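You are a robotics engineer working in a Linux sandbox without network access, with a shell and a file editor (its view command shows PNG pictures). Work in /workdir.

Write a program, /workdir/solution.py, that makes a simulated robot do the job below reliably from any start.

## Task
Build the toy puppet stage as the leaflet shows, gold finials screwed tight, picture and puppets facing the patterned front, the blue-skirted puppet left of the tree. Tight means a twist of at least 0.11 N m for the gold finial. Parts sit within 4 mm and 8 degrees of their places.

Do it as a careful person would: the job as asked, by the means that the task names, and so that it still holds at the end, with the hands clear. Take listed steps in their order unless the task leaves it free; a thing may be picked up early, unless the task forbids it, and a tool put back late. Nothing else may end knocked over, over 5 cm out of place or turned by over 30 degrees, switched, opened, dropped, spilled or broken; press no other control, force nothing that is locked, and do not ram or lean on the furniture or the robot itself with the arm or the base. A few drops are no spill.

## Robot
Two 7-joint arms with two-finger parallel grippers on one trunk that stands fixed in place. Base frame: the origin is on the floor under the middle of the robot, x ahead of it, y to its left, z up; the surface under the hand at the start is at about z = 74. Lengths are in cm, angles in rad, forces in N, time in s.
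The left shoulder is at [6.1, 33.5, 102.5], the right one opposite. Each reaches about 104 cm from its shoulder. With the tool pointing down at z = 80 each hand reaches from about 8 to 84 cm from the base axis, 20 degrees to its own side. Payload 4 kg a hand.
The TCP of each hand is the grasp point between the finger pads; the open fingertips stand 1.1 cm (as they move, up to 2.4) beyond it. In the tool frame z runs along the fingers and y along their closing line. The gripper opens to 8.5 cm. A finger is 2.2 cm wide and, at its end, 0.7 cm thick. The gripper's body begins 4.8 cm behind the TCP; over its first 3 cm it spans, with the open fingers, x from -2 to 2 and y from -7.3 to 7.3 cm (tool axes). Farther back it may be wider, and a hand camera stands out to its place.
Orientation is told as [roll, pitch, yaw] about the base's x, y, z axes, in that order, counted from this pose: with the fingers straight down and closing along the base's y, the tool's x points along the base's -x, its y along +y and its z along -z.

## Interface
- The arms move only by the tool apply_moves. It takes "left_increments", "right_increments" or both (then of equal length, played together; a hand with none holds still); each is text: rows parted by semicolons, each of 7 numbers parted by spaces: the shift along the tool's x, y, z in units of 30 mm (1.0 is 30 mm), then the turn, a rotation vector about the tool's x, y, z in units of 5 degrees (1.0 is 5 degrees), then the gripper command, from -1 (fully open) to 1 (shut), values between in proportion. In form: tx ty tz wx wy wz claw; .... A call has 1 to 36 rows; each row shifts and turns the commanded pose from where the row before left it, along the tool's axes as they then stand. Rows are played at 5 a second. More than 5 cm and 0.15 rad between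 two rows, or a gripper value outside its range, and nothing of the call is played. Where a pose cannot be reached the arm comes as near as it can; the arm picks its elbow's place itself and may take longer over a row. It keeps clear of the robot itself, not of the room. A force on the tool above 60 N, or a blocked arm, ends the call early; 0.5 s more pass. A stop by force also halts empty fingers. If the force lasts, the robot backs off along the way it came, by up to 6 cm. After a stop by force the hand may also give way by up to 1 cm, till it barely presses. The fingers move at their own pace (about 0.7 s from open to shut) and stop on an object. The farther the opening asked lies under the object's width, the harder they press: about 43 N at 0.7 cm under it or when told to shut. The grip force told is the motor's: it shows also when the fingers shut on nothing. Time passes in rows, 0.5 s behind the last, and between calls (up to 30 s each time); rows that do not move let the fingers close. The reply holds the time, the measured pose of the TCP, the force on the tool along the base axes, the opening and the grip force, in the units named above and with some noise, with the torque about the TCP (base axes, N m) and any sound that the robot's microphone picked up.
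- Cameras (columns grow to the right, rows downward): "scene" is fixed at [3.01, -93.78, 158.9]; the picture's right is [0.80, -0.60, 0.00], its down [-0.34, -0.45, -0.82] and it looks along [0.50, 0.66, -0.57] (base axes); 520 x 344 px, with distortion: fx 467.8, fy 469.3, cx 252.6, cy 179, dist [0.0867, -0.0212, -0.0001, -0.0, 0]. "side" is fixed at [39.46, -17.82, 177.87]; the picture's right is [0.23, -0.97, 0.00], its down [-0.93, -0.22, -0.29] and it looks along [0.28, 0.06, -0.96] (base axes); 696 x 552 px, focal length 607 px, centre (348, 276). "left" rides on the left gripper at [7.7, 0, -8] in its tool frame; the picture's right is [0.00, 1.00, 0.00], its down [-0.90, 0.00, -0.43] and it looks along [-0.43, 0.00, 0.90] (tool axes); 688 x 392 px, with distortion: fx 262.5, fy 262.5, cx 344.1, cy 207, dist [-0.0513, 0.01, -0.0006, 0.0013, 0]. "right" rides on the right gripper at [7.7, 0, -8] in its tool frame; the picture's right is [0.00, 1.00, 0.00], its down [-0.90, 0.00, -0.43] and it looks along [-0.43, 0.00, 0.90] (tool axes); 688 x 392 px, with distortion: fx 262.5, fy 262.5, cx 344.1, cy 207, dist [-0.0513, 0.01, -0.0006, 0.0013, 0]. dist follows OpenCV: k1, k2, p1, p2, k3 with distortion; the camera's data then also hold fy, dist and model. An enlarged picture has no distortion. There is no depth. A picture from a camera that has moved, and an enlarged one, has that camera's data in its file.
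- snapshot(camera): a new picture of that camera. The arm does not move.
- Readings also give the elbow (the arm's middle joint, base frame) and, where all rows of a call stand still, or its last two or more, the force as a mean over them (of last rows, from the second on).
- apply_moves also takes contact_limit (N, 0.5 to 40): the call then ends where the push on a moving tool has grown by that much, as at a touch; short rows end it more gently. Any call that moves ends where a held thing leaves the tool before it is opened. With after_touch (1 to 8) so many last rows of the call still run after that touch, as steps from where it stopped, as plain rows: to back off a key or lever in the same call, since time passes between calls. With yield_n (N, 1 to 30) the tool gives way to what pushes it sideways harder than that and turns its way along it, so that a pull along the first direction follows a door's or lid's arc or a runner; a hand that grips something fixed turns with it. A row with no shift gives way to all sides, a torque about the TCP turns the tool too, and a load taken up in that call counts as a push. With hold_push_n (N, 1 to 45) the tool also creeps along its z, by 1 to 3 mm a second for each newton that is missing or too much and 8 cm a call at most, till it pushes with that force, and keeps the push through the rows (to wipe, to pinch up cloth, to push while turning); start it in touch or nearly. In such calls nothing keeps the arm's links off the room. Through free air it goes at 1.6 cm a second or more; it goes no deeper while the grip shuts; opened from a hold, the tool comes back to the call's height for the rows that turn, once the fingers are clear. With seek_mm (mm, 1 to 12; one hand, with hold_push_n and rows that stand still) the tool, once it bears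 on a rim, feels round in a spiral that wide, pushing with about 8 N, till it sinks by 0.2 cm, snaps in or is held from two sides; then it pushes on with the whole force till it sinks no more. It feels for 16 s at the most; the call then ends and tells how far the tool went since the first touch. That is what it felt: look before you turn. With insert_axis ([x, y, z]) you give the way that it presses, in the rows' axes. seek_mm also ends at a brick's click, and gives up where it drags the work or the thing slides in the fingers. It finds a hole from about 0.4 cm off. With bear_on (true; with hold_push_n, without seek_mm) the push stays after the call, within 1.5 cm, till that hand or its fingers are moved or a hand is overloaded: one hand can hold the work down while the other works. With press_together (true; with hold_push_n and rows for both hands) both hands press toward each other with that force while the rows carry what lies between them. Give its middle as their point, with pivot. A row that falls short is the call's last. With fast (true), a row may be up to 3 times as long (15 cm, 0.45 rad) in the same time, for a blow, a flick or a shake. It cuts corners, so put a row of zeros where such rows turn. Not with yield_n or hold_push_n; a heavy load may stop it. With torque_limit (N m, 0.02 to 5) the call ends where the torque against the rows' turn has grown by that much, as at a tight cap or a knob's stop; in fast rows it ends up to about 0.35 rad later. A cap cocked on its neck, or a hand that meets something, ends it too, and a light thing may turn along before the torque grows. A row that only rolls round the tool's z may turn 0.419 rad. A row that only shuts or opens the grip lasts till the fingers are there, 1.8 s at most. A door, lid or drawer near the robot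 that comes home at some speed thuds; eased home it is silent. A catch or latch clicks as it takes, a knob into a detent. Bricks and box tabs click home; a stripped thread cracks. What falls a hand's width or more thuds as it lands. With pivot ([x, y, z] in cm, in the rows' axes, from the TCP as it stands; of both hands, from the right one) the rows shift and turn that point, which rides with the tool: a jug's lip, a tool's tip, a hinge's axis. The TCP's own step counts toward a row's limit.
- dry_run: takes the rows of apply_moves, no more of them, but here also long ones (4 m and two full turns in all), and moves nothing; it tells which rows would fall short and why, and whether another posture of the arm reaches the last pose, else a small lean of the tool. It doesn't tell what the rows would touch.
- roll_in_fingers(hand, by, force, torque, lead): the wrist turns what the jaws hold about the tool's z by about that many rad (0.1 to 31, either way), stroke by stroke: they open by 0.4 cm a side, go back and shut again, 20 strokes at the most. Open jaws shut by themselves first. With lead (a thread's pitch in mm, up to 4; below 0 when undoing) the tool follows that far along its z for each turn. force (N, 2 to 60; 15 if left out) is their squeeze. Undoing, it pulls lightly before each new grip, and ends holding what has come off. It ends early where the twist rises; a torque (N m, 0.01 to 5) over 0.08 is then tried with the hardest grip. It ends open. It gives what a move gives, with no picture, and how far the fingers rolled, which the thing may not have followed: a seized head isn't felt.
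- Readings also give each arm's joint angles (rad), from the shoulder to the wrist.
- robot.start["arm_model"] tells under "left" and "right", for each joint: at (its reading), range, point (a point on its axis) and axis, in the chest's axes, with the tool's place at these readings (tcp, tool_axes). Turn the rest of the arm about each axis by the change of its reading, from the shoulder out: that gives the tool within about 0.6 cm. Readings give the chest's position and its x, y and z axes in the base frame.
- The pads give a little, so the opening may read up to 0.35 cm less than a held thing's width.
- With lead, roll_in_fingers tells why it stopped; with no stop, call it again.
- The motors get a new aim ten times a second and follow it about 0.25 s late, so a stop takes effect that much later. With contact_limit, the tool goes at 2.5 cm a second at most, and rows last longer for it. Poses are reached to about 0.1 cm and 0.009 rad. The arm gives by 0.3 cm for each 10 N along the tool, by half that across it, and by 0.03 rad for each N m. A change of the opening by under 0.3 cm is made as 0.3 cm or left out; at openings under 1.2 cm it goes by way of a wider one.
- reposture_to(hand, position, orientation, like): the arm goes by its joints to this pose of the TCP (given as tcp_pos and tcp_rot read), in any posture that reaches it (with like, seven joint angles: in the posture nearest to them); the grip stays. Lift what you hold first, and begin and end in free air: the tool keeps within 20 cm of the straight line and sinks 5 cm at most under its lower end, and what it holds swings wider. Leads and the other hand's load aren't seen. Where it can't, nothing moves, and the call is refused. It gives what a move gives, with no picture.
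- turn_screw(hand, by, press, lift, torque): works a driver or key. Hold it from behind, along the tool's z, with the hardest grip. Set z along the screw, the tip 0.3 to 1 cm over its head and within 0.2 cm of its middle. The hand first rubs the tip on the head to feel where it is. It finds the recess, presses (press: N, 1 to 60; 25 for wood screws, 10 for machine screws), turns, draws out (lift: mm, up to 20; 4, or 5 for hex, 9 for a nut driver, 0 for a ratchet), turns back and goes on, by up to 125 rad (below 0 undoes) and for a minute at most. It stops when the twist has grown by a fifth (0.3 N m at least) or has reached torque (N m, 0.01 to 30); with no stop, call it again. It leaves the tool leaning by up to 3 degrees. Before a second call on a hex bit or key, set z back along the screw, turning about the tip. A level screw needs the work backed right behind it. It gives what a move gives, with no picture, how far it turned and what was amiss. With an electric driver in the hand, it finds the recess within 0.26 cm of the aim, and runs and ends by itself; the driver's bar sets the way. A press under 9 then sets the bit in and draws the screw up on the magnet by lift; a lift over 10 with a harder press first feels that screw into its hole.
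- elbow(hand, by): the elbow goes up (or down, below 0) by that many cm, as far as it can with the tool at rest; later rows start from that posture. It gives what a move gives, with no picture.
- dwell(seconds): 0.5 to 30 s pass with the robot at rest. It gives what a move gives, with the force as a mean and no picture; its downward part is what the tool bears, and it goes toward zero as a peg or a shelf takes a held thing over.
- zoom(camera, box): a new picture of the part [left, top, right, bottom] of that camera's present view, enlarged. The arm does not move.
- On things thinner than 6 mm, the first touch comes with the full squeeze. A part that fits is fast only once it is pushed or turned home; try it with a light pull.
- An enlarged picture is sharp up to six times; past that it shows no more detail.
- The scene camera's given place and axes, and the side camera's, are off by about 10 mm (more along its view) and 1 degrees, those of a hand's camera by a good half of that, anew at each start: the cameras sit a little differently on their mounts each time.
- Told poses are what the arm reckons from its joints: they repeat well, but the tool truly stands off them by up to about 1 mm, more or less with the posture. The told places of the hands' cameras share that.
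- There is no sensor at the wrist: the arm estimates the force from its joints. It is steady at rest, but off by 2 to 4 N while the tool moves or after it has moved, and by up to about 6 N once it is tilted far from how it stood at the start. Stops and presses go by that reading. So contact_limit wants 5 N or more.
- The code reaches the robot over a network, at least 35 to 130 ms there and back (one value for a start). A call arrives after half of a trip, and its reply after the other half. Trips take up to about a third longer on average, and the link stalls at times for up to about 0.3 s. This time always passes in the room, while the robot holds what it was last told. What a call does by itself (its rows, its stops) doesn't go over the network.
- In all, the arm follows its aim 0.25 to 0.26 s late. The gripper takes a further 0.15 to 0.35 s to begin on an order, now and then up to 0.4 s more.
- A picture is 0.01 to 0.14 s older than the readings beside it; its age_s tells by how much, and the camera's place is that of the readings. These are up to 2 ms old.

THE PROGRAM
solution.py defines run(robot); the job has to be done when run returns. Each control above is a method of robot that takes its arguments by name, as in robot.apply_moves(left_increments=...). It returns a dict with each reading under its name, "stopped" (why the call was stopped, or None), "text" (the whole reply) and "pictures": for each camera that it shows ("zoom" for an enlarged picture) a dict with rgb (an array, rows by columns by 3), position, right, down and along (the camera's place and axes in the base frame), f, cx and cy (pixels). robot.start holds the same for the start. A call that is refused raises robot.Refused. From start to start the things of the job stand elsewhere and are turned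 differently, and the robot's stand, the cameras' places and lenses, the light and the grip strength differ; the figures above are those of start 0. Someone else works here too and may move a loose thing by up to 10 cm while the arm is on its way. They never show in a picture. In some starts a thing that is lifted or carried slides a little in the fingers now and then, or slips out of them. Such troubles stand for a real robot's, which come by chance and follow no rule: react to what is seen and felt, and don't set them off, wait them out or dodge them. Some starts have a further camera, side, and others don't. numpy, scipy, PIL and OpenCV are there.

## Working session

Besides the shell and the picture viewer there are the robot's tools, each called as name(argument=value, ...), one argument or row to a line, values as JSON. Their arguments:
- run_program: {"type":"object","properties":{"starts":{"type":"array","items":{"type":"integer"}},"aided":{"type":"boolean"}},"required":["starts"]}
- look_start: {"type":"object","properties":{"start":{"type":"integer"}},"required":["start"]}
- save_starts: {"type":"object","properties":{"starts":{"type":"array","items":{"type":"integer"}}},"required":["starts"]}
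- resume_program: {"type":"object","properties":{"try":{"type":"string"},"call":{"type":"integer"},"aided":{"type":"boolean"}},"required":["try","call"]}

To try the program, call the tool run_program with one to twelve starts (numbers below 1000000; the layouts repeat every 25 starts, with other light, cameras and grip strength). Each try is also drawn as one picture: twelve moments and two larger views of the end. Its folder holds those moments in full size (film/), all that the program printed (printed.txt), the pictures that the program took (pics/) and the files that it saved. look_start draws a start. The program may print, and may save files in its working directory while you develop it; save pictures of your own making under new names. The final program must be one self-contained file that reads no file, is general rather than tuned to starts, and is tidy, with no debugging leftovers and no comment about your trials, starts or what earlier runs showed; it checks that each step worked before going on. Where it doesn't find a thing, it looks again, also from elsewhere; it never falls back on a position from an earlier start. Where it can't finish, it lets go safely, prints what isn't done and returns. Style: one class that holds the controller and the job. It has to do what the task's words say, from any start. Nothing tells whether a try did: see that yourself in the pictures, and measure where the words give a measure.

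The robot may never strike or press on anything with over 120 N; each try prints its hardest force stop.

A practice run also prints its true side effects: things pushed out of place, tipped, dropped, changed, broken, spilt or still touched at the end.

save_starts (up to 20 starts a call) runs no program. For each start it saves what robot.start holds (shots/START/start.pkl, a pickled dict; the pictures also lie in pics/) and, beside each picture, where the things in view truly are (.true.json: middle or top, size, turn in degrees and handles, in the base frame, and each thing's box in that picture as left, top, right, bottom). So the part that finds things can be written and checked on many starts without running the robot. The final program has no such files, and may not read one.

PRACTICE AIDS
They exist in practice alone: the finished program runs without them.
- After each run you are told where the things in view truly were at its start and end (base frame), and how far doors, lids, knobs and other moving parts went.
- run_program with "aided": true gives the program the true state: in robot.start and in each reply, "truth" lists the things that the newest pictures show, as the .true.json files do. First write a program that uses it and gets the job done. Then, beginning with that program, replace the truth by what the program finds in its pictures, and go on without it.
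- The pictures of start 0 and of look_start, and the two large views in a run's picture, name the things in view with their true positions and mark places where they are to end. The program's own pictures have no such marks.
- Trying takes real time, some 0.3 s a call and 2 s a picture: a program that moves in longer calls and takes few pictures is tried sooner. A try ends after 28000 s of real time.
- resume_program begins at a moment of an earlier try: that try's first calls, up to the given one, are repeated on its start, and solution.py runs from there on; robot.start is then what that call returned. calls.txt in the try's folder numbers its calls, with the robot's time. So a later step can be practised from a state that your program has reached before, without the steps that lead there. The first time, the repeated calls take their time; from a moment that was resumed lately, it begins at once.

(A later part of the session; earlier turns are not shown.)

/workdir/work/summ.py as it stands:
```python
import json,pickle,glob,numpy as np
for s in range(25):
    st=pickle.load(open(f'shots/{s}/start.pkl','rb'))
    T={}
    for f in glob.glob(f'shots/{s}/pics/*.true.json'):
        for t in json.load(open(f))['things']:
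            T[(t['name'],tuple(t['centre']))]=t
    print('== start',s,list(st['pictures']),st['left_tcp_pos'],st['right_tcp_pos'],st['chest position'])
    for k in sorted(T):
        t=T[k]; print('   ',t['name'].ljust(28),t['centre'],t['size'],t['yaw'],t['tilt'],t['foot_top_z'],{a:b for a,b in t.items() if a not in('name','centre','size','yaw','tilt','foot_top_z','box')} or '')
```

View /workdir/work/side0.png

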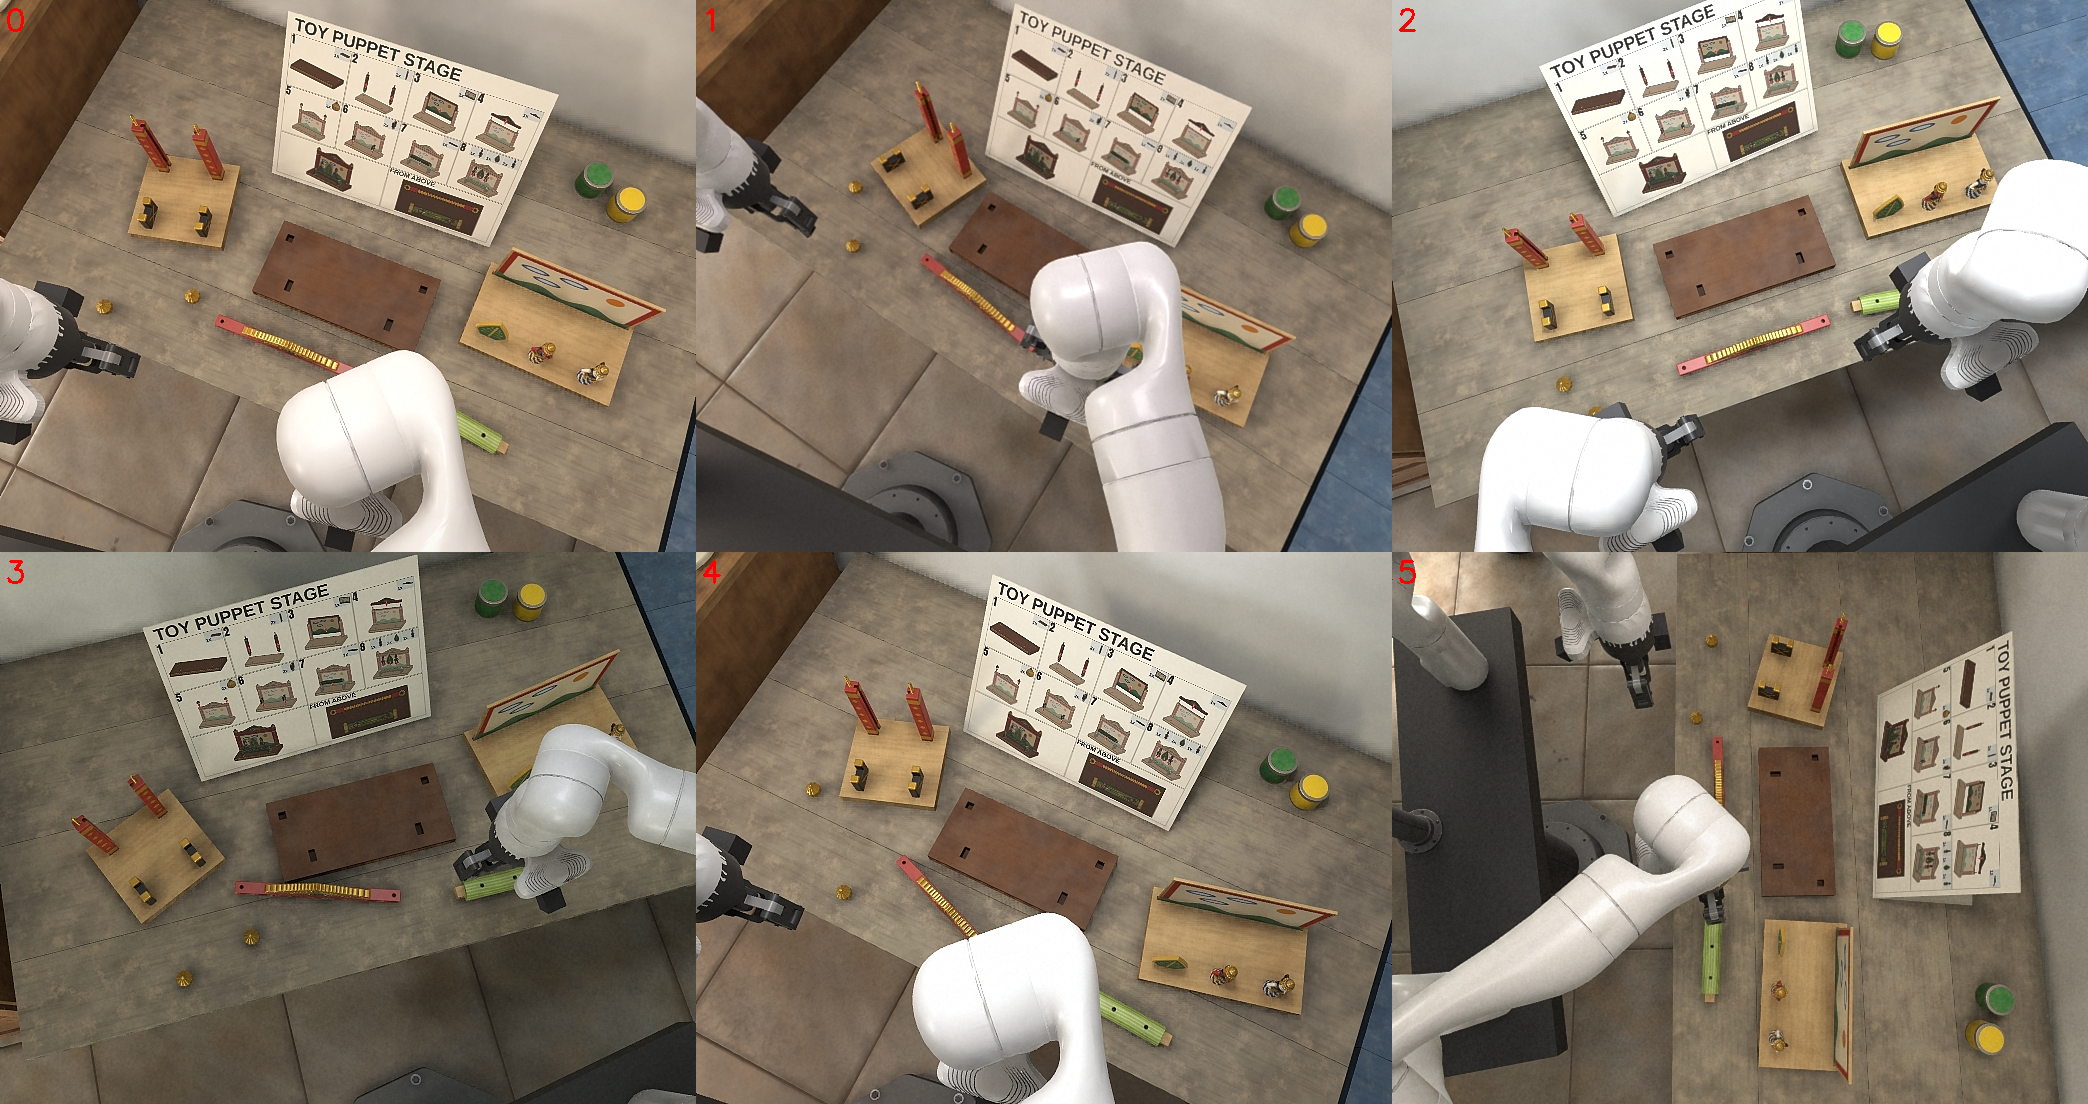

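```bash
cd /workdir; python3 work/summ.py > work/summ.txt; grep -E "==" work/summ.txt | tail -14;  grep -E "stage floor|leaflet" work/summ.txt | sort | uniq -c; grep -vE "==|floor|trestle|puppet|gable|finial|trunk|post|tree|backdrop|holder" work/summ.txt | head -20; grep -E "finial" work/summ.txt | awk '{print $3,$4}' | tr -d '[,' | tr '\n' ';'; grep trunk work/summ.txt; grep gable work/summ.txt
```

```text
== start 11 ['scene', 'right', 'left', 'side'] [42.81, 16.87, 105.99] [46.23, -28.52, 107.39] [0.01, -0.01, 102.49]
== start 12 ['scene', 'right', 'left', 'side'] [43.75, 14.08, 107.08] [47.26, -26.83, 108.11] [0.01, -0.01, 102.49]
== start 13 ['scene', 'right', 'left', 'side'] [50.94, 19.15, 103.36] [51.4, -17.59, 101.64] [-0.01, -0.0, 102.47]
== start 14 ['scene', 'right', 'left', 'side'] [42.2, 18.46, 110.03] [41.92, -18.9, 107.14] [-0.02, 0.01, 102.47]
== start 15 ['scene', 'right', 'left', 'side'] [50.78, 19.35, 103.4] [49.71, -22.0, 104.55] [-0.01, -0.0, 102.48]
== start 16 ['scene', 'right', 'left', 'side'] [51.06, 18.71, 100.08] [48.8, -23.95, 104.0] [0.0, -0.01, 102.48]
== start 17 ['scene', 'right', 'left', 'side'] [43.89, 13.47, 107.86] [41.76, -19.22, 108.14] [0.01, -0.02, 102.48]
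== start 18 ['scene', 'right', 'left', 'side'] [43.25, 15.62, 107.83] [45.12, -30.35, 105.27] [0.01, -0.01, 102.49]
== start 19 ['scene', 'right', 'left', 'side'] [42.39, 18.01, 109.01] [48.15, -25.19, 103.98] [0.0, -0.01, 102.48]
== start 20 ['scene', 'right', 'left', 'side'] [49.36, 22.62, 103.66] [47.19, -26.92, 100.28] [0.0, -0.0, 102.49]
== start 21 ['scene', 'right', 'left', 'side'] [43.32, 15.23, 107.49] [46.54, -28.1, 107.79] [-0.01, 0.01, 102.48]
== start 22 ['scene', 'right', 'left', 'side'] [48.77, 24.06, 103.1] [48.24, -25.1, 104.03] [0.02, -0.02, 102.48]
== start 23 ['scene', 'right', 'left', 'side'] [49.4, 22.58, 105.41] [48.8, -23.81, 105.16] [-0.02, -0.01, 102.46]
== start 24 ['scene', 'right', 'left', 'side'] [43.0, 16.29, 108.65] [51.22, -28.56, 100.47] [-0.02, -0.0, 102.49]
     24     stage floor                  [67.5, -11.0, 75.2] [29.6, 14.0, 2.4] -99.0 0 [74.0, 76.4] 
      1     stage floor                  [67.8, -10.8, 75.2] [29.6, 14.0, 2.4] -99.0 0 [74.0, 76.4] 
      1     stage leaflet                [87.0, -15.2, 87.3] [42.0, 19.3, 26.5] -105.0 0 [74.0, 100.5] 
      1     stage leaflet                [88.3, -12.8, 87.3] [42.0, 19.3, 26.5] -100.0 0 [74.0, 100.5] 
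      1     stage leaflet                [89.4, -12.6, 87.3] [42.0, 19.3, 26.5] -108.0 0 [74.0, 100.5] 
      1     stage leaflet                [89.8, -17.6, 87.3] [42.0, 19.3, 26.5] -98.0 0 [74.0, 100.5] 
    stage leaflet                [89.8, -17.6, 87.3] [42.0, 19.3, 26.5] -98.0 0 [74.0, 100.5] 
    stage leaflet                [89.4, -12.6, 87.3] [42.0, 19.3, 26.5] -108.0 0 [74.0, 100.5] 
    stage leaflet                [87.0, -15.2, 87.3] [42.0, 19.3, 26.5] -105.0 0 [74.0, 100.5] 
    stage leaflet                [88.3, -12.8, 87.3] [42.0, 19.3, 26.5] -100.0 0 [74.0, 100.5] 
54.9 29.1;60.1 14.7;56.5 21.8;67.6 27.5;54.9 23.7;61.9 26.4;55.3 25.4;57.1 13.1;53.2 16.4;69.2 28.8;51.8 13.7;57.7 30.2;55.2 23.2;56.6 31.2;59.3 24.1;63.4 30.7;61.9 25.0;64.0 31.4;54.3 17.4;70.2 29.8;55.4 19.8;59.7 27.2;63.6 13.5;68.0 29.8;59.9 17.1;62.2 33.2;53.9 24.4;61.9 30.3;53.0 15.1;64.8 24.2;56.6 29.3;58.4 11.8;54.9 16.7;59.7 32.9;54.7 24.7;65.1 29.9;53.8 11.9;65.5 33.0;56.4 23.2;64.3 29.0;61.2 26.1;66.0 30.3;57.8 17.8;61.6 24.7;56.8 31.5;61.5 27.2;55.2 22.3;60.1 32.0;55.7 32.6;57.2 26.1;    green banana trunk           [49.6, -32.6, 75.4] [19.8, 3.3, 2.8] -107.0 0 [74.0, 76.8] 
    green banana trunk           [47.4, -32.0, 75.4] [19.8, 3.3, 2.8] -102.0 0 [74.0, 76.8] 
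    green banana trunk           [47.5, -32.6, 75.4] [19.8, 3.3, 2.8] -107.0 0 [74.0, 76.8] 
    green banana trunk           [48.4, -30.2, 75.4] [19.8, 3.3, 2.8] -100.0 0 [74.0, 76.8] 
    green banana trunk           [47.4, -32.0, 75.4] [19.8, 3.3, 2.8] -102.0 0 [74.0, 76.8] 
    green banana trunk           [47.4, -32.0, 75.4] [19.8, 3.3, 2.8] -102.0 0 [74.0, 76.8] 
    green banana trunk           [48.7, -32.3, 75.4] [19.8, 3.3, 2.8] -107.0 0 [74.0, 76.8] 
    green banana trunk           [47.6, -29.6, 75.4] [19.8, 3.3, 2.8] -104.0 0 [74.0, 76.8] 
    green banana trunk           [47.4, -32.0, 75.4] [19.8, 3.3, 2.8] -102.0 0 [74.0, 76.8] 
    green banana trunk           [48.1, -30.0, 75.4] [19.8, 3.3, 2.8] -106.0 0 [74.0, 76.8] 
    green banana trunk           [47.4, -32.0, 75.4] [19.8, 3.3, 2.8] -102.0 0 [74.0, 76.8] 
    green banana trunk           [47.1, -31.3, 75.4] [19.8, 3.3, 2.8] -101.0 0 [74.0, 76.8] 
    green banana trunk           [48.2, -36.2, 75.4] [19.8, 3.3, 2.8] -117.0 0 [74.0, 76.8] 
    green banana trunk           [46.4, -31.8, 75.4] [19.8, 3.3, 2.8] -100.0 0 [74.0, 76.8] 
    green banana trunk           [48.4, -32.1, 75.4] [19.8, 3.3, 2.8] -96.0 0 [74.0, 76.8] 
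    green banana trunk           [47.3, -30.2, 75.4] [19.8, 3.3, 2.8] -92.0 0 [74.0, 76.8] 
    green banana trunk           [47.0, -28.8, 75.4] [19.8, 3.3, 2.8] -99.0 0 [74.0, 76.8] 
    green banana trunk           [47.6, -32.6, 75.4] [19.8, 3.3, 2.8] -106.0 0 [74.0, 76.8] 
    green banana trunk           [47.1, -31.0, 75.4] [19.8, 3.3, 2.8] -105.0 0 [74.0, 76.8] 
    green banana trunk           [47.3, -30.9, 75.4] [19.8, 3.3, 2.8] -106.0 0 [74.0, 76.8] 
    green banana trunk           [47.4, -32.0, 75.4] [19.8, 3.3, 2.8] -102.0 0 [74.0, 76.8] 
    green banana trunk           [47.2, -33.2, 75.4] [19.8, 3.3, 2.8] -102.0 0 [74.0, 76.8] 
    green banana trunk           [48.2, -29.8, 75.4] [19.8, 3.3, 2.8] -101.0 0 [74.0, 76.8] 
    green banana trunk           [48.3, -31.7, 75.4] [19.8, 3.3, 2.8] -112.0 0 [74.0, 76.8] 
    green banana trunk           [48.4, -30.4, 75.4] [19.8, 3.3, 2.8] -94.0 0 [74.0, 76.8] 
    carved gable                 [54.9, -4.1, 76.7] [27.4, 2.0, 5.4] -99.0 0 [74.0, 79.4] 
    carved gable                 [56.1, -4.7, 76.7] [27.4, 2.0, 5.4] -106.0 0 [74.0, 79.4] 
    carved gable                 [52.7, -5.1, 76.7] [27.4, 2.0, 5.4] -99.0 0 [74.0, 79.4] 
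    carved gable                 [59.6, 0.3, 76.7] [27.4, 2.0, 5.4] -117.0 0 [74.0, 79.4] 
    carved gable                 [54.7, -2.7, 76.7] [27.4, 2.0, 5.4] -119.0 0 [74.0, 79.4] 
    carved gable                 [53.4, -4.9, 76.7] [27.4, 2.0, 5.4] -98.0 0 [74.0, 79.4] 
    carved gable                 [56.6, -6.8, 76.7] [27.4, 2.0, 5.4] -101.0 0 [74.0, 79.4] 
    carved gable                 [55.4, -4.9, 76.7] [27.4, 2.0, 5.4] -102.0 0 [74.0, 79.4] 
    carved gable                 [55.0, -4.4, 76.7] [27.4, 2.0, 5.4] -118.0 0 [74.0, 79.4] 
    carved gable                 [56.3, -6.6, 76.7] [27.4, 2.0, 5.4] -85.0 0 [74.0, 79.4] 
    carved gable                 [55.7, -4.1, 76.7] [27.4, 2.0, 5.4] -97.0 0 [74.0, 79.4] 
    carved gable                 [54.2, 0.1, 76.7] [27.4, 2.0, 5.4] -97.0 0 [74.0, 79.4] 
    carved gable                 [58.1, 2.7, 76.7] [27.4, 2.0, 5.4] -122.0 0 [74.0, 79.4] 
    carved gable                 [54.9, 4.2, 76.7] [27.4, 2.0, 5.4] -84.0 0 [74.0, 79.4] 
    carved gable                 [54.8, -4.2, 76.7] [27.4, 2.0, 5.4] -89.0 0 [74.0, 79.4] 
    carved gable                 [53.9, -4.3, 76.7] [27.4, 2.0, 5.4] -76.0 0 [74.0, 79.4] 
    carved gable                 [59.1, -1.0, 76.7] [27.4, 2.0, 5.4] -102.0 0 [74.0, 79.4] 
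    carved gable                 [55.2, -4.1, 76.7] [27.4, 2.0, 5.4] -114.0 0 [74.0, 79.4] 
    carved gable                 [56.3, -5.0, 76.7] [27.4, 2.0, 5.4] -106.0 0 [74.0, 79.4] 
    carved gable                 [57.1, 0.3, 76.7] [27.4, 2.0, 5.4] -111.0 0 [74.0, 79.4] 
    carved gable                 [56.7, -4.3, 76.7] [27.4, 2.0, 5.4] -88.0 0 [74.0, 79.4] 
    carved gable                 [53.3, -2.8, 76.7] [27.4, 2.0, 5.4] -106.0 0 [74.0, 79.4] 
    carved gable                 [54.7, -1.9, 76.7] [27.4, 2.0, 5.4] -115.0 0 [74.0, 79.4] 
    carved gable                 [58.9, 0.5, 76.7] [27.4, 2.0, 5.4] -95.0 0 [74.0, 79.4] 
    carved gable                 [55.6, 1.5, 76.7] [27.4, 2.0, 5.4] -85.0 0 [74.0, 79.4] 
```

```bash
cd /workdir; cat > solution.py <<'E'
import numpy as np, cv2, pickle
from scipy.spatial.transform import Rotation as Rot
R0=np.diag([-1.,1,-1])
def rmat(rpy): return Rot.from_euler('xyz',rpy).as_matrix()@R0
class C:
    def __init__(s,r):
        s.r=r; s.last=r.start; s.grip={'left':-1,'right':-1}
    def pose(s,h): return np.array(s.last[h+'_tcp_pos']),rmat(s.last[h+'_tcp_rot'])
    def go(s,h,p,R,**kw):
        p0,Ra=s.pose(h); p=np.array(p,float)
        rv=Rot.from_matrix(Ra.T@R).as_rotvec()
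        n=int(max(1,np.ceil(np.linalg.norm(p-p0)/3),np.ceil(np.linalg.norm(rv)/0.12)))
        rows=[]
        for i in range(n):
            Ri=Ra@Rot.from_rotvec(rv*i/n).as_matrix()
            rows.append(list(Ri.T@(p-p0)/n/3)+list(np.degrees(rv)/n/5)+[s.grip[h]])
        rows+= [[0]*6+[s.grip[h]]]
        s.last=s.r.apply_moves(**{h+'_increments':';'.join(' '.join('%.5f'%v for v in r) for r in rows)},**kw)
        print(h,p,'->',s.last[h+'_tcp_pos'],s.last[h+'_tcp_rot'],s.last['stopped'],list(s.last['pictures']))
def run(robot):
    c=C(robot)
    z=robot.zoom(camera='side',box=[270,5,560,250]); print(z['text'], {k:(v.shape if k=='rgb' else v) for k,v in z['pictures']['zoom'].items()})
    c.go('right',[66,-14,103],rmat([0,-0.5,-0.15]))
    print(c.last['text'])
    z=robot.snapshot(camera='right'); print(z['text'])
    for b in ([200,100,500,392],[200,100,350,250],[350,100,500,250],[200,240,350,390],[350,240,500,390]):
        z=robot.zoom(camera='right',box=b); print(z['text'], {k:(v.shape if k=='rgb' else v) for k,v in z['pictures']['zoom'].items()})
E
```

```text
(no output)
```

run_program(
  starts=[0],
  aided=true,
)

```text
start 0: the program ran to its end; ended at 3 s after 8 calls; force stops 0; side effects: none; picture: runs/003_start0/film.png
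truly, at the start (base frame, cm): stage floor middle [67.5, -11.0, 75.2], turned -99.0 degrees; grooved stage post middle [82.1, 26.4, 84.2], turned -86.0 degrees; black trestle middle [72.1, 25.8, 77.4], turned -86.0 degrees; grooved stage post middle [82.7, 16.4, 84.2], turned 94.0 degrees; black trestle middle [72.7, 15.8, 77.4], turned -86.0 degrees; painted backdrop middle [73.1, -47.1, 81.8], turned -101.0 degrees; carved gable middle [54.9, -4.1, 76.7], turned -99.0 degrees; green banana trunk middle [49.6, -32.6, 75.4], turned -107.0 degrees; blue-skirted little puppet middle [61.1, -52.9, 79.7], turned -101.0 degrees; leaf-shaped tree middle [64.4, -36.2, 80.0], turned -101.0 degrees; red-faced little puppet middle [62.6, -44.5, 79.7], turned -101.0 degrees; gold finial middle [54.9, 29.1, 75.5], turned -133.0 degrees; gold finial middle [60.1, 14.7, 75.5], turned -102.0 degrees
truly, at the end (base frame, cm): stage floor middle [67.5, -11.0, 75.2], turned -99.0 degrees; grooved stage post middle [82.1, 26.4, 84.2], turned -86.0 degrees; black trestle middle [72.1, 25.8, 77.4], turned -86.0 degrees; grooved stage post middle [82.7, 16.4, 84.2], turned 94.0 degrees; black trestle middle [72.7, 15.8, 77.4], turned -86.0 degrees; painted backdrop middle [73.1, -47.1, 81.8], turned -101.0 degrees; carved gable middle [54.9, -4.1, 76.7], turned -99.0 degrees; green banana trunk middle [49.6, -32.6, 75.4], turned -107.0 degrees; blue-skirted little puppet middle [61.1, -52.9, 79.7], turned -101.0 degrees; leaf-shaped tree middle [64.4, -36.2, 80.0], turned -101.0 degrees; red-faced little puppet middle [62.6, -44.5, 79.7], turned -101.0 degrees; gold finial middle [54.9, 29.1, 75.5], turned -133.0 degrees; gold finial middle [60.1, 14.7, 75.5], turned -102.0 degrees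; stage leaflet middle [92.9, -14.6, 87.3], turned -98.0 degrees; figure holder middle [67.2, -45.9, 75.1], turned -101.0 degrees
778,  0.0645, -0.9585]), 'f': 1367.8, 'cx': 197.0, 'cy': 610.6, 'age_s': 0.111, 'rgb': (552, 696, 3)}
right [ 66. -14. 103.] -> [66.03, -13.89, 102.97] [-0.002, -0.499, -0.147] None []
time: 2.7
left_tcp_pos: [43.99, 13.25, 109.42]
left_tcp_rot: [0.0, 0.002, -0.002]
left_ft_force: [-0.3, 0.0, -0.6]
left_torque: [0.05, -0.03, -0.18]
left_opening: 8.53
left_grasp_force: 0.1
left_joint angles: [0.113, 0.321, -0.524, 1.361, 0.159, 1.501, 2.519]
left_elbow: [19.01, 32.2, 142.48]
right_tcp_pos: [66.03, -13.89, 102.97]
right_tcp_rot: [-0.002, -0.499, -0.147]
right_ft_force: [0.1, -1.8, 0.3]
right_torque: [-0.06, -0.05, 0.05]
right_opening: 8.53
right_grasp_force: 0.1
right_joint angles: [0.063, 0.583, -0.649, 1.356, 0.794, 1.026, 2.1]
right_elbow: [28.89, -32.18, 137.8]
right joints allow a turn about the tool's z of: [6.283, -1.047]
chest position: [0.0, -0.0, 102.48]
chest axes: [[1.0, 0.0, 0.0], [0.0, 1.0, 0.0], [0.0, 0.0, 1.0]]
taken
1.29 times; it has an f, cx and cy of its own {'position': array([ 55.52, -12.46, 106.26]), 'right': array([ 1.477e-01,  9.890e-01, -9.000e-04]), 'down': array([ 0.5798, -0.0859,  0.8102]), 'along': array([ 0.8012, -0.1201, -0.5862]), 'f': 337.5, 'cx': 336.6, 'cy': 140.8, 'age_s': 0.095, 'rgb': (389, 688, 3)}
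2.53 times; it has an f, cx and cy of its own {'position': array([ 55.52, -12.47, 106.26]), 'right': array([ 1.477e-01,  9.890e-01, -8.000e-04]), 'down': array([ 0.5797, -0.0859,  0.8103]), 'along': array([ 0.8013, -0.1201, -0.5861]), 'f': 665.0, 'cx': 523.6, 'cy': 277.4, 'age_s': 0.089, 'rgb': (389, 688, 3)}
2.54 times; it has an f, cx and cy of its own {'position': array([ 55.52, -12.47, 106.26]), 'right': array([ 1.477e-01,  9.890e-01, -8.000e-04]), 'down': array([ 0.5797, -0.0859,  0.8103]), 'along': array([ 0.8014, -0.1201, -0.586 ]), 'f': 665.8, 'cx': 134.3, 'cy': 277.3, 'age_s': 0.115, 'rgb': (389, 688, 3)}
2.47 times; it has an f, cx and cy of its own {'position': array([ 55.51, -12.48, 106.26]), 'right': array([ 1.477e-01,  9.890e-01, -7.000e-04]), 'down': array([ 0.5796, -0.0859,  0.8103]), 'along': array([ 0.8014, -0.1201, -0.586 ]), 'f': 647.8, 'cx': 522.0, 'cy': -81.6, 'age_s': 0.109, 'rgb': (389, 688, 3)}
2.47 times; it has an f, cx and cy of its own {'position': array([ 55.51, -12.48, 106.26]), 'right': array([ 1.476e-01,  9.891e-01, -7.000e-04]), 'down': array([ 0.5796, -0.0859,  0.8103]), 'along': array([ 0.8014, -0.12  , -0.586 ]), 'f': 648.9, 'cx': 136.8, 'cy': -81.8, 'age_s': 0.112, 'rgb': (389, 688, 3)}
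```

```bash
cd /workdir; ls -R runs/003_start0; cat runs/003_start0/calls.txt
```

```text
runs/003_start0:
calls.txt
film
film.png
pics
printed.txt
solution.py

runs/003_start0/film:
00_0s.png
01_0s.png
02_0s.png
03_0s.png
04_0s.png
05_0s.png
06_3s.png
07_3s.png
08_3s.png
09_3s.png
10_3s.png
11_3s.png

runs/003_start0/pics:
000_left.json
000_left.png
000_right.json
000_right.png
000_scene.json
000_scene.png
000_side.json
000_side.png
001_zoom.json
001_zoom.png
003_right.json
003_right.png
004_zoom.json
004_zoom.png
005_zoom.json
005_zoom.png
006_zoom.json
006_zoom.png
007_zoom.json
007_zoom.png
008_zoom.json
008_zoom.png
1 0.1 s zoom
2 2.7 s apply_moves
3 2.8 s snapshot
4 2.9 s zoom
5 2.9 s zoom
6 3.0 s zoom
7 3.0 s zoom
8 3.1 s zoom
```

View /workdir/runs/003_start0/pics/001_zoom.png

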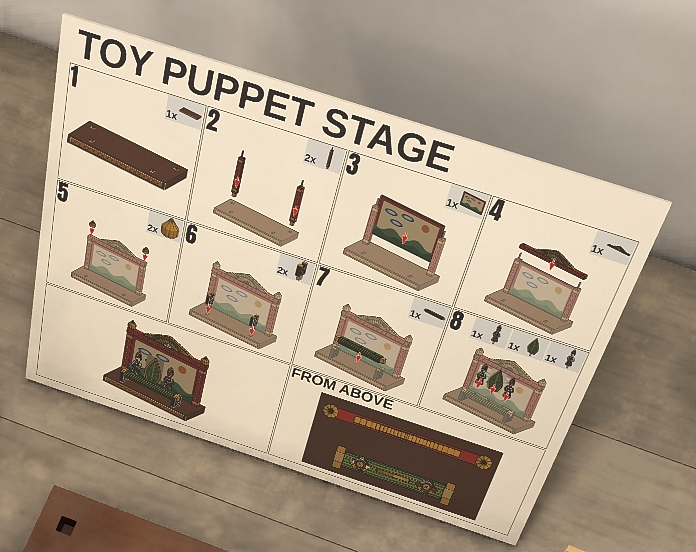

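View /workdir/runs/003_start0/pics/003_right.png

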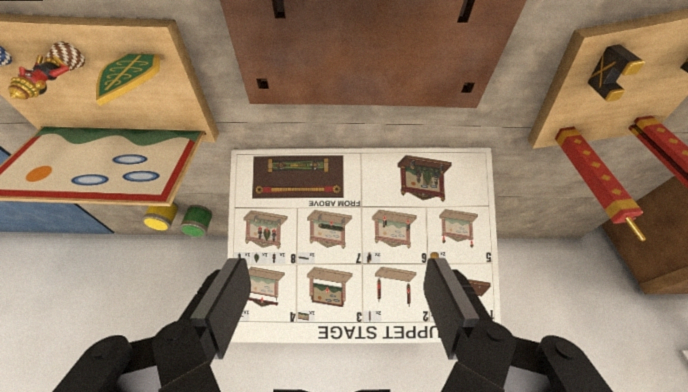

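View /workdir/runs/003_start0/film.png

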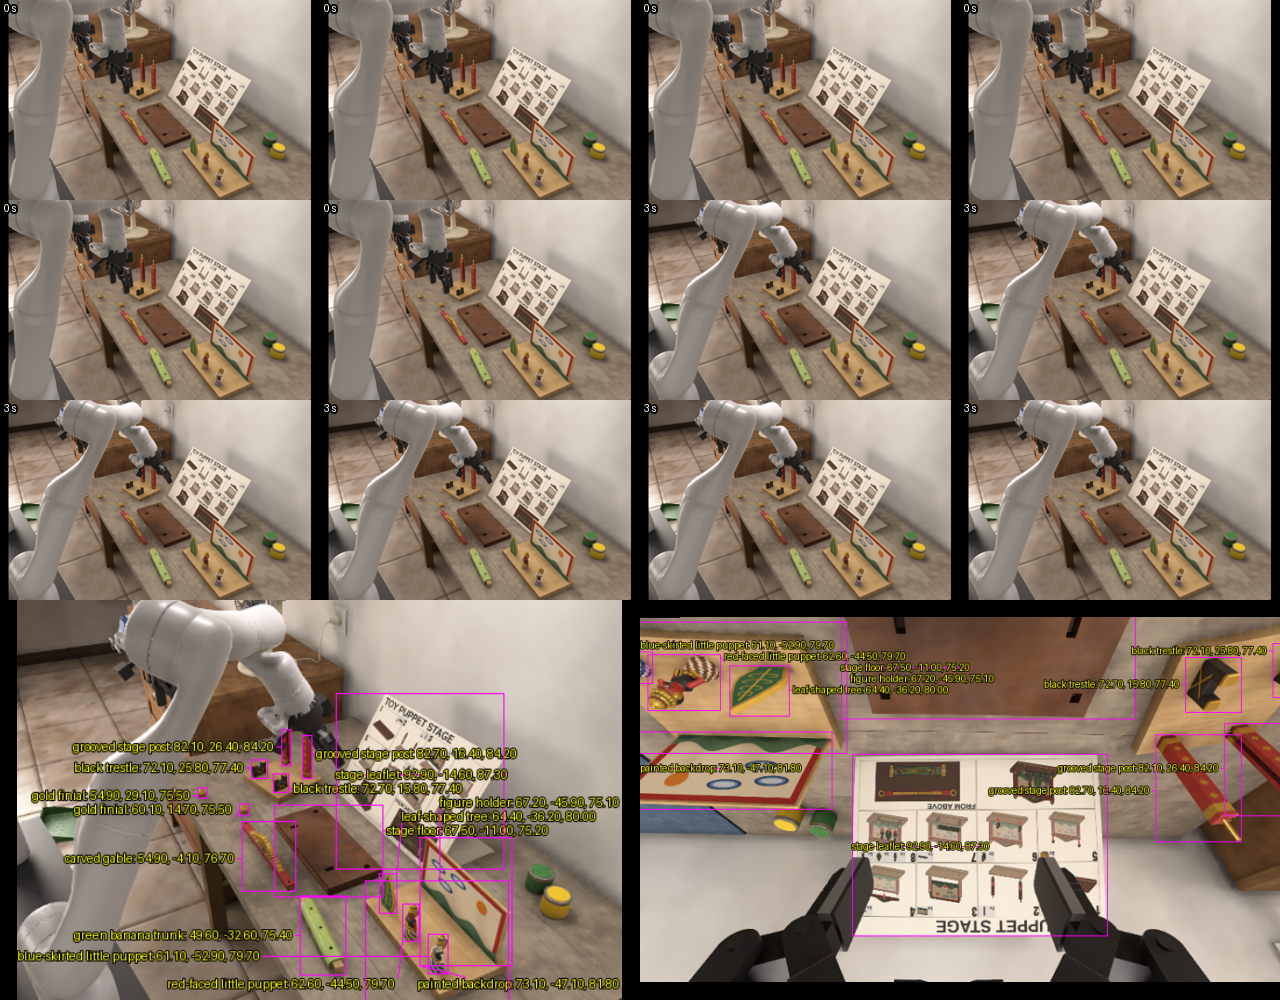

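```bash
cd /workdir; cat > work/dev.py <<'E'
import numpy as np, cv2, pickle, os
from scipy.spatial.transform import Rotation as Rot
R0=np.diag([-1.,1,-1])
def rmat(rpy): return Rot.from_euler('xyz',rpy).as_matrix()@R0
def Rz(a): return Rot.from_euler('z',a).as_matrix()
CAM=np.array([7.7,0,-8.]); 
def proj(p,X):
    X=np.atleast_2d(X)-p['position']
    c=np.stack([X@p['right'],X@p['down'],X@p['along']],1)
    x,y=c[:,0]/c[:,2],c[:,1]/c[:,2]
    if 'dist' in p:
        k1,k2,p1,p2,k3=p['dist']; r=x*x+y*y; g=1+k1*r+k2*r*r+k3*r**3
        x,y=x*g+2*p1*x*y+p2*(r+2*x*x),y*g+p1*(r+2*y*y)+2*p2*x*y
    return np.stack([p['f']*x+p['cx'],p.get('fy',p['f'])*y+p['cy']],1)
class C:
    def __init__(s,r):
        s.r=r; s.last=r.start; s.grip={h:(-1 if r.start[h+'_opening']>8 else 1) for h in('left','right')}; s.cam={}; s.n=0
    def pose(s,h): return np.array(s.last[h+'_tcp_pos']),rmat(s.last[h+'_tcp_rot'])
    def rows(s,h,rows,**kw):
        s.last=s.r.apply_moves(**{h+'_increments':';'.join(' '.join('%.5f'%v for v in r) for r in rows)},**kw)
        return s.last
    def go(s,h,p,R=None,step=3,still=2,**kw):
        p0,Ra=s.pose(h); p=np.array(p,float)
        if R is None: R=Ra
        rv=Rot.from_matrix(Ra.T@R).as_rotvec()
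        n=int(max(1,np.ceil(np.linalg.norm(p-p0)/step),np.ceil(np.linalg.norm(rv)/0.12)))
        n=min(n,36-still)
        rows=[]
        for i in range(n):
            Ri=Ra@Rot.from_rotvec(rv*i/n).as_matrix()
            rows.append(list(Ri.T@(p-p0)/n/3)+list(np.degrees(rv)/n/5)+[s.grip[h]])
        rows+= [[0]*6+[s.grip[h]]]*still
        s.rows(h,rows,**kw)
        print(h,np.round(p,2),'->',s.last[h+'_tcp_pos'],s.last[h+'_tcp_rot'],s.last['stopped'],s.last[h+'_ft_force'],s.last[h+'_opening'],s.last.get('sound',''))
    def jaw(s,h,w):
        s.grip[h]=1-2*w/8.5
        s.rows(h,[[0]*6+[s.grip[h]]])
        print('jaw',h,w,s.last[h+'_opening'],s.last[h+'_grasp_force'],s.last[h+'_ft_force'])
    def view(s,h,X,d,pitch,yaw,roll=0):
        R=rmat([roll,pitch,yaw]); al=R@np.array([-0.43,0,0.903])
        s.go(h,np.array(X)-al*d-R@CAM,R)
    def campic(s,h):
        if h in('side','scene'): return s.r.start['pictures'][h]
        p,R=s.pose(h); q=dict(s.r.start['pictures'].get(h,dict(f=262.5,cx=344,cy=207)))
        q.update(position=p+R@CAM,right=R[:,1],down=R@np.array([-.903,0,-.43]),along=R@np.array([-.43,0,.903]))
        return q
    def zoom(s,h,X,mag,name):
        u,v=proj(s.campic(h),np.array(X,float))[0]
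        W,H=(688,392) if h in('left','right') else s.r.start['pictures'][h]['rgb'].shape[1::-1]
        w,hh=W/mag/2,H/mag/2
        u=np.clip(u,w,W-w); v=np.clip(v,hh,H-hh)
        z=s.r.zoom(camera=h,box=[float(u-w),float(v-hh),float(u+w),float(v+hh)])['pictures']['zoom']
        s.save(z,name); return z
    def snap(s,h,name):
        z=s.r.snapshot(camera=h)['pictures'][h]; s.save(z,name); return z
    def save(s,z,name):
        z=dict(z); z['tcp']={h:s.pose(h) for h in('left','right')}
        pickle.dump(z,open(name+'.pkl','wb')); cv2.imwrite(name+'.png',z['rgb'][...,::-1])
E
cat > solution.py <<'E'
import sys,os; sys.path.insert(0,'/workdir/work')
print(os.getcwd())
from dev import *
def run(robot):
    c=C(robot)
    c.go('right',[66,-14,103],rmat([0,-0.5,-0.15]))
    k=0
    for b in ([228,148,362,212],[360,148,494,212],[228,205,362,270],[360,205,494,270],[228,262,362,327],[360,262,494,327]):
        z=robot.zoom(camera='right',box=b); c.save(z['pictures']['zoom'],f'leaf{k}'); k+=1
    c.view('right',[62.6,-44.5,79.7],24,-0.5,-0.19); c.snap('right','fig')
    for n,X in(('blue',[61.1,-52.9,79.7]),('tree',[64.4,-36.2,80]),('red',[62.6,-44.5,79.7])): c.zoom('right',X,3,n)
    c.view('right',[49.6,-32.6,75.4],22,0.43,-0.29); c.zoom('right',[49.6,-32.6,75.4],2.4,'trunk')
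    c.view('right',[67.5,-11,76.4],30,0.43,-0.157); c.zoom('right',[67.5,-11,76.4],2.3,'floor')
    c.view('right',[54.9,-4.1,76.7],28,0.43,-0.157); c.zoom('right',[54.9,-4.1,76.7],2.3,'gable')
    c.view('right',[54.9,-4.1,76.7],28,-0.5,-0.157); c.zoom('right',[54.9,-4.1,76.7],2.3,'gable2');c.zoom('right',[60.5,-10,75.7],2.3,'floor2')
    c.go('right',[45,-30,105],rmat([0,0,0]))
    c.view('left',[72.7,15.8,77.4],22,-0.5,0.07+0.5); c.zoom('left',[72.7,15.8,77.4],4,'trestle');c.snap('left','rack')
    c.view('left',[60.1,14.7,75.5],20,-0.6,0); c.zoom('left',[60.1,14.7,75.5],6,'finial')
    c.go('left',[60,20,105],rmat([0,0,0]))
    c.view('left',[82.1,21.4,88],24,-0.3,0.07); c.zoom('left',[82.1,21.4,86],2,'posts')
E
```

```text
(no output)
```

run_program(
  starts=[0],
)

```text
start 0: the program ran to its end; ended at 34 s after 30 calls; force stops 0; side effects: none; picture: runs/004_start0/film.png
truly, at the start (base frame, cm): stage floor middle [67.5, -11.0, 75.2], turned -99.0 degrees; grooved stage post middle [82.1, 26.4, 84.2], turned -86.0 degrees; black trestle middle [72.1, 25.8, 77.4], turned -86.0 degrees; grooved stage post middle [82.7, 16.4, 84.2], turned 94.0 degrees; black trestle middle [72.7, 15.8, 77.4], turned -86.0 degrees; painted backdrop middle [73.1, -47.1, 81.8], turned -101.0 degrees; carved gable middle [54.9, -4.1, 76.7], turned -99.0 degrees; green banana trunk middle [49.6, -32.6, 75.4], turned -107.0 degrees; blue-skirted little puppet middle [61.1, -52.9, 79.7], turned -101.0 degrees; leaf-shaped tree middle [64.4, -36.2, 80.0], turned -101.0 degrees; red-faced little puppet middle [62.6, -44.5, 79.7], turned -101.0 degrees; gold finial middle [54.9, 29.1, 75.5], turned -133.0 degrees; gold finial middle [60.1, 14.7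, 75.5], turned -102.0 degrees
truly, at the end (base frame, cm): stage floor middle [67.5, -11.0, 75.2], turned -99.0 degrees; grooved stage post middle [82.1, 26.4, 84.2], turned -86.0 degrees; black trestle middle [72.1, 25.8, 77.4], turned -86.0 degrees; grooved stage post middle [82.7, 16.4, 84.2], turned 94.0 degrees; black trestle middle [72.7, 15.8, 77.4], turned -86.0 degrees; painted backdrop middle [73.1, -47.1, 81.8], turned -101.0 degrees; carved gable middle [54.9, -4.1, 76.7], turned -99.0 degrees; green banana trunk middle [49.6, -32.6, 75.4], turned -107.0 degrees; blue-skirted little puppet middle [61.1, -52.9, 79.7], turned -101.0 degrees; leaf-shaped tree middle [64.4, -36.2, 80.0], turned -101.0 degrees; red-faced little puppet middle [62.6, -44.5, 79.7], turned -101.0 degrees; gold finial middle [54.9, 29.1, 75.5], turned -133.0 degrees; gold finial middle [60.1, 14.7, 75.5], turned -102.0 degrees; post holder middle [76.9, 21.1, 75.1], turned -86.0 degrees; figure holder middle [67.2, -45.9, 75.1], turned -101.0 degrees; stage leaflet middle [92.9, -14.6, 87.3], turned -98.0 degrees
/workdir/runs/004_start0
right [ 66. -14. 103.] -> [66.01, -13.96, 103.05] [0.0, -0.503, -0.148] None [0.2, -2.1, 0.4] 8.53 
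right [ 53.91 -42.83  90.44] -> [53.82, -42.79, 90.4] [0.002, -0.499, -0.19] None [-0.2, -1.5, 1.7] 8.53 
right [ 52.81 -33.56  86.92] -> [52.84, -33.55, 86.94] [-0.002, 0.429, -0.297] None [-0.1, -0.1, 1.2] 8.53 
right [ 70.69 -11.51  95.92] -> [63.37, -20.35, 92.22] [0.002, 0.426, -0.206] None [-1.5, 0.3, 1.2] 8.53 
right [58.12 -4.61 94.22] -> [58.17, -4.57, 94.18] [0.0, 0.433, -0.161] None [0.7, -0.3, 1.7] 8.53 
right [42.95 -2.21 89.79] -> [42.97, -2.2, 89.72] [0.0, -0.499, -0.157] None [-0.6, -1.7, 0.9] 8.53 
right [ 45. -30. 105.] -> [44.89, -29.99, 105.03] [-0.003, -0.002, 0.0] None [0.0, 0.2, 1.7] 8.53 
left [66.61 11.9  86.97] -> [66.58, 11.87, 86.91] [-0.002, -0.498, 0.569] None [1.9, -1.1, -0.8] 8.53 
left [53.68 14.7  83.29] -> [53.69, 14.66, 83.29] [0.005, -0.599, 0.0] None [1.5, -0.9, 0.6] 8.53 
left [ 60.  20. 105.] -> [59.97, 20.1, 105.04] [-0.004, 0.002, 0.0] None [0.9, -1.1, -0.1] 8.53 
left [ 75.57  20.94 100.29] -> [75.58, 20.94, 100.32] [0.002, -0.3, 0.068] None [1.4, -0.2, -1.2] 8.53
```

```bash
cd /workdir; cat > work/mont.py <<'E'
import sys,cv2,numpy as np
# mont.py out cols [-r] [-s scale] files
a=sys.argv[1:]; out=a.pop(0); cols=int(a.pop(0)); rot=False; sc=1
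while a[0] in('-r','-s'):
    if a[0]=='-r': rot=True; a.pop(0)
    else: a.pop(0); sc=float(a.pop(0))
ims=[]
for f in a:
    im=cv2.imread(f)
    if rot: im=im[::-1,::-1].copy()
    if sc!=1: im=cv2.resize(im,None,fx=sc,fy=sc,interpolation=cv2.INTER_AREA if sc<1 else cv2.INTER_CUBIC)
    cv2.putText(im,f.split('/')[-1][:-4],(4,14),0,0.5,(255,255,0),1); ims.append(im)
H=max(i.shape[0] for i in ims); W=max(i.shape[1] for i in ims)
R=-(-len(ims)//cols); m=np.zeros((R*H,cols*W,3),np.uint8)
for k,i in enumerate(ims): m[k//cols*H:k//cols*H+i.shape[0],k%cols*W:k%cols*W+i.shape[1]]=i
cv2.imwrite(out,m)
E
cd runs/004_start0; python3 ../../work/mont.py /workdir/work/m.png 2 -r leaf5.png leaf4.png leaf3.png leaf2.png leaf1.png leaf0.png; python3 ../../work/mont.py /workdir/work/m2.png 3 -r blue.png red.png tree.png trunk.png floor.png floor2.png gable.png gable2.png trestle.png finial.png posts.png rack.png
```

```text
(no output)
```

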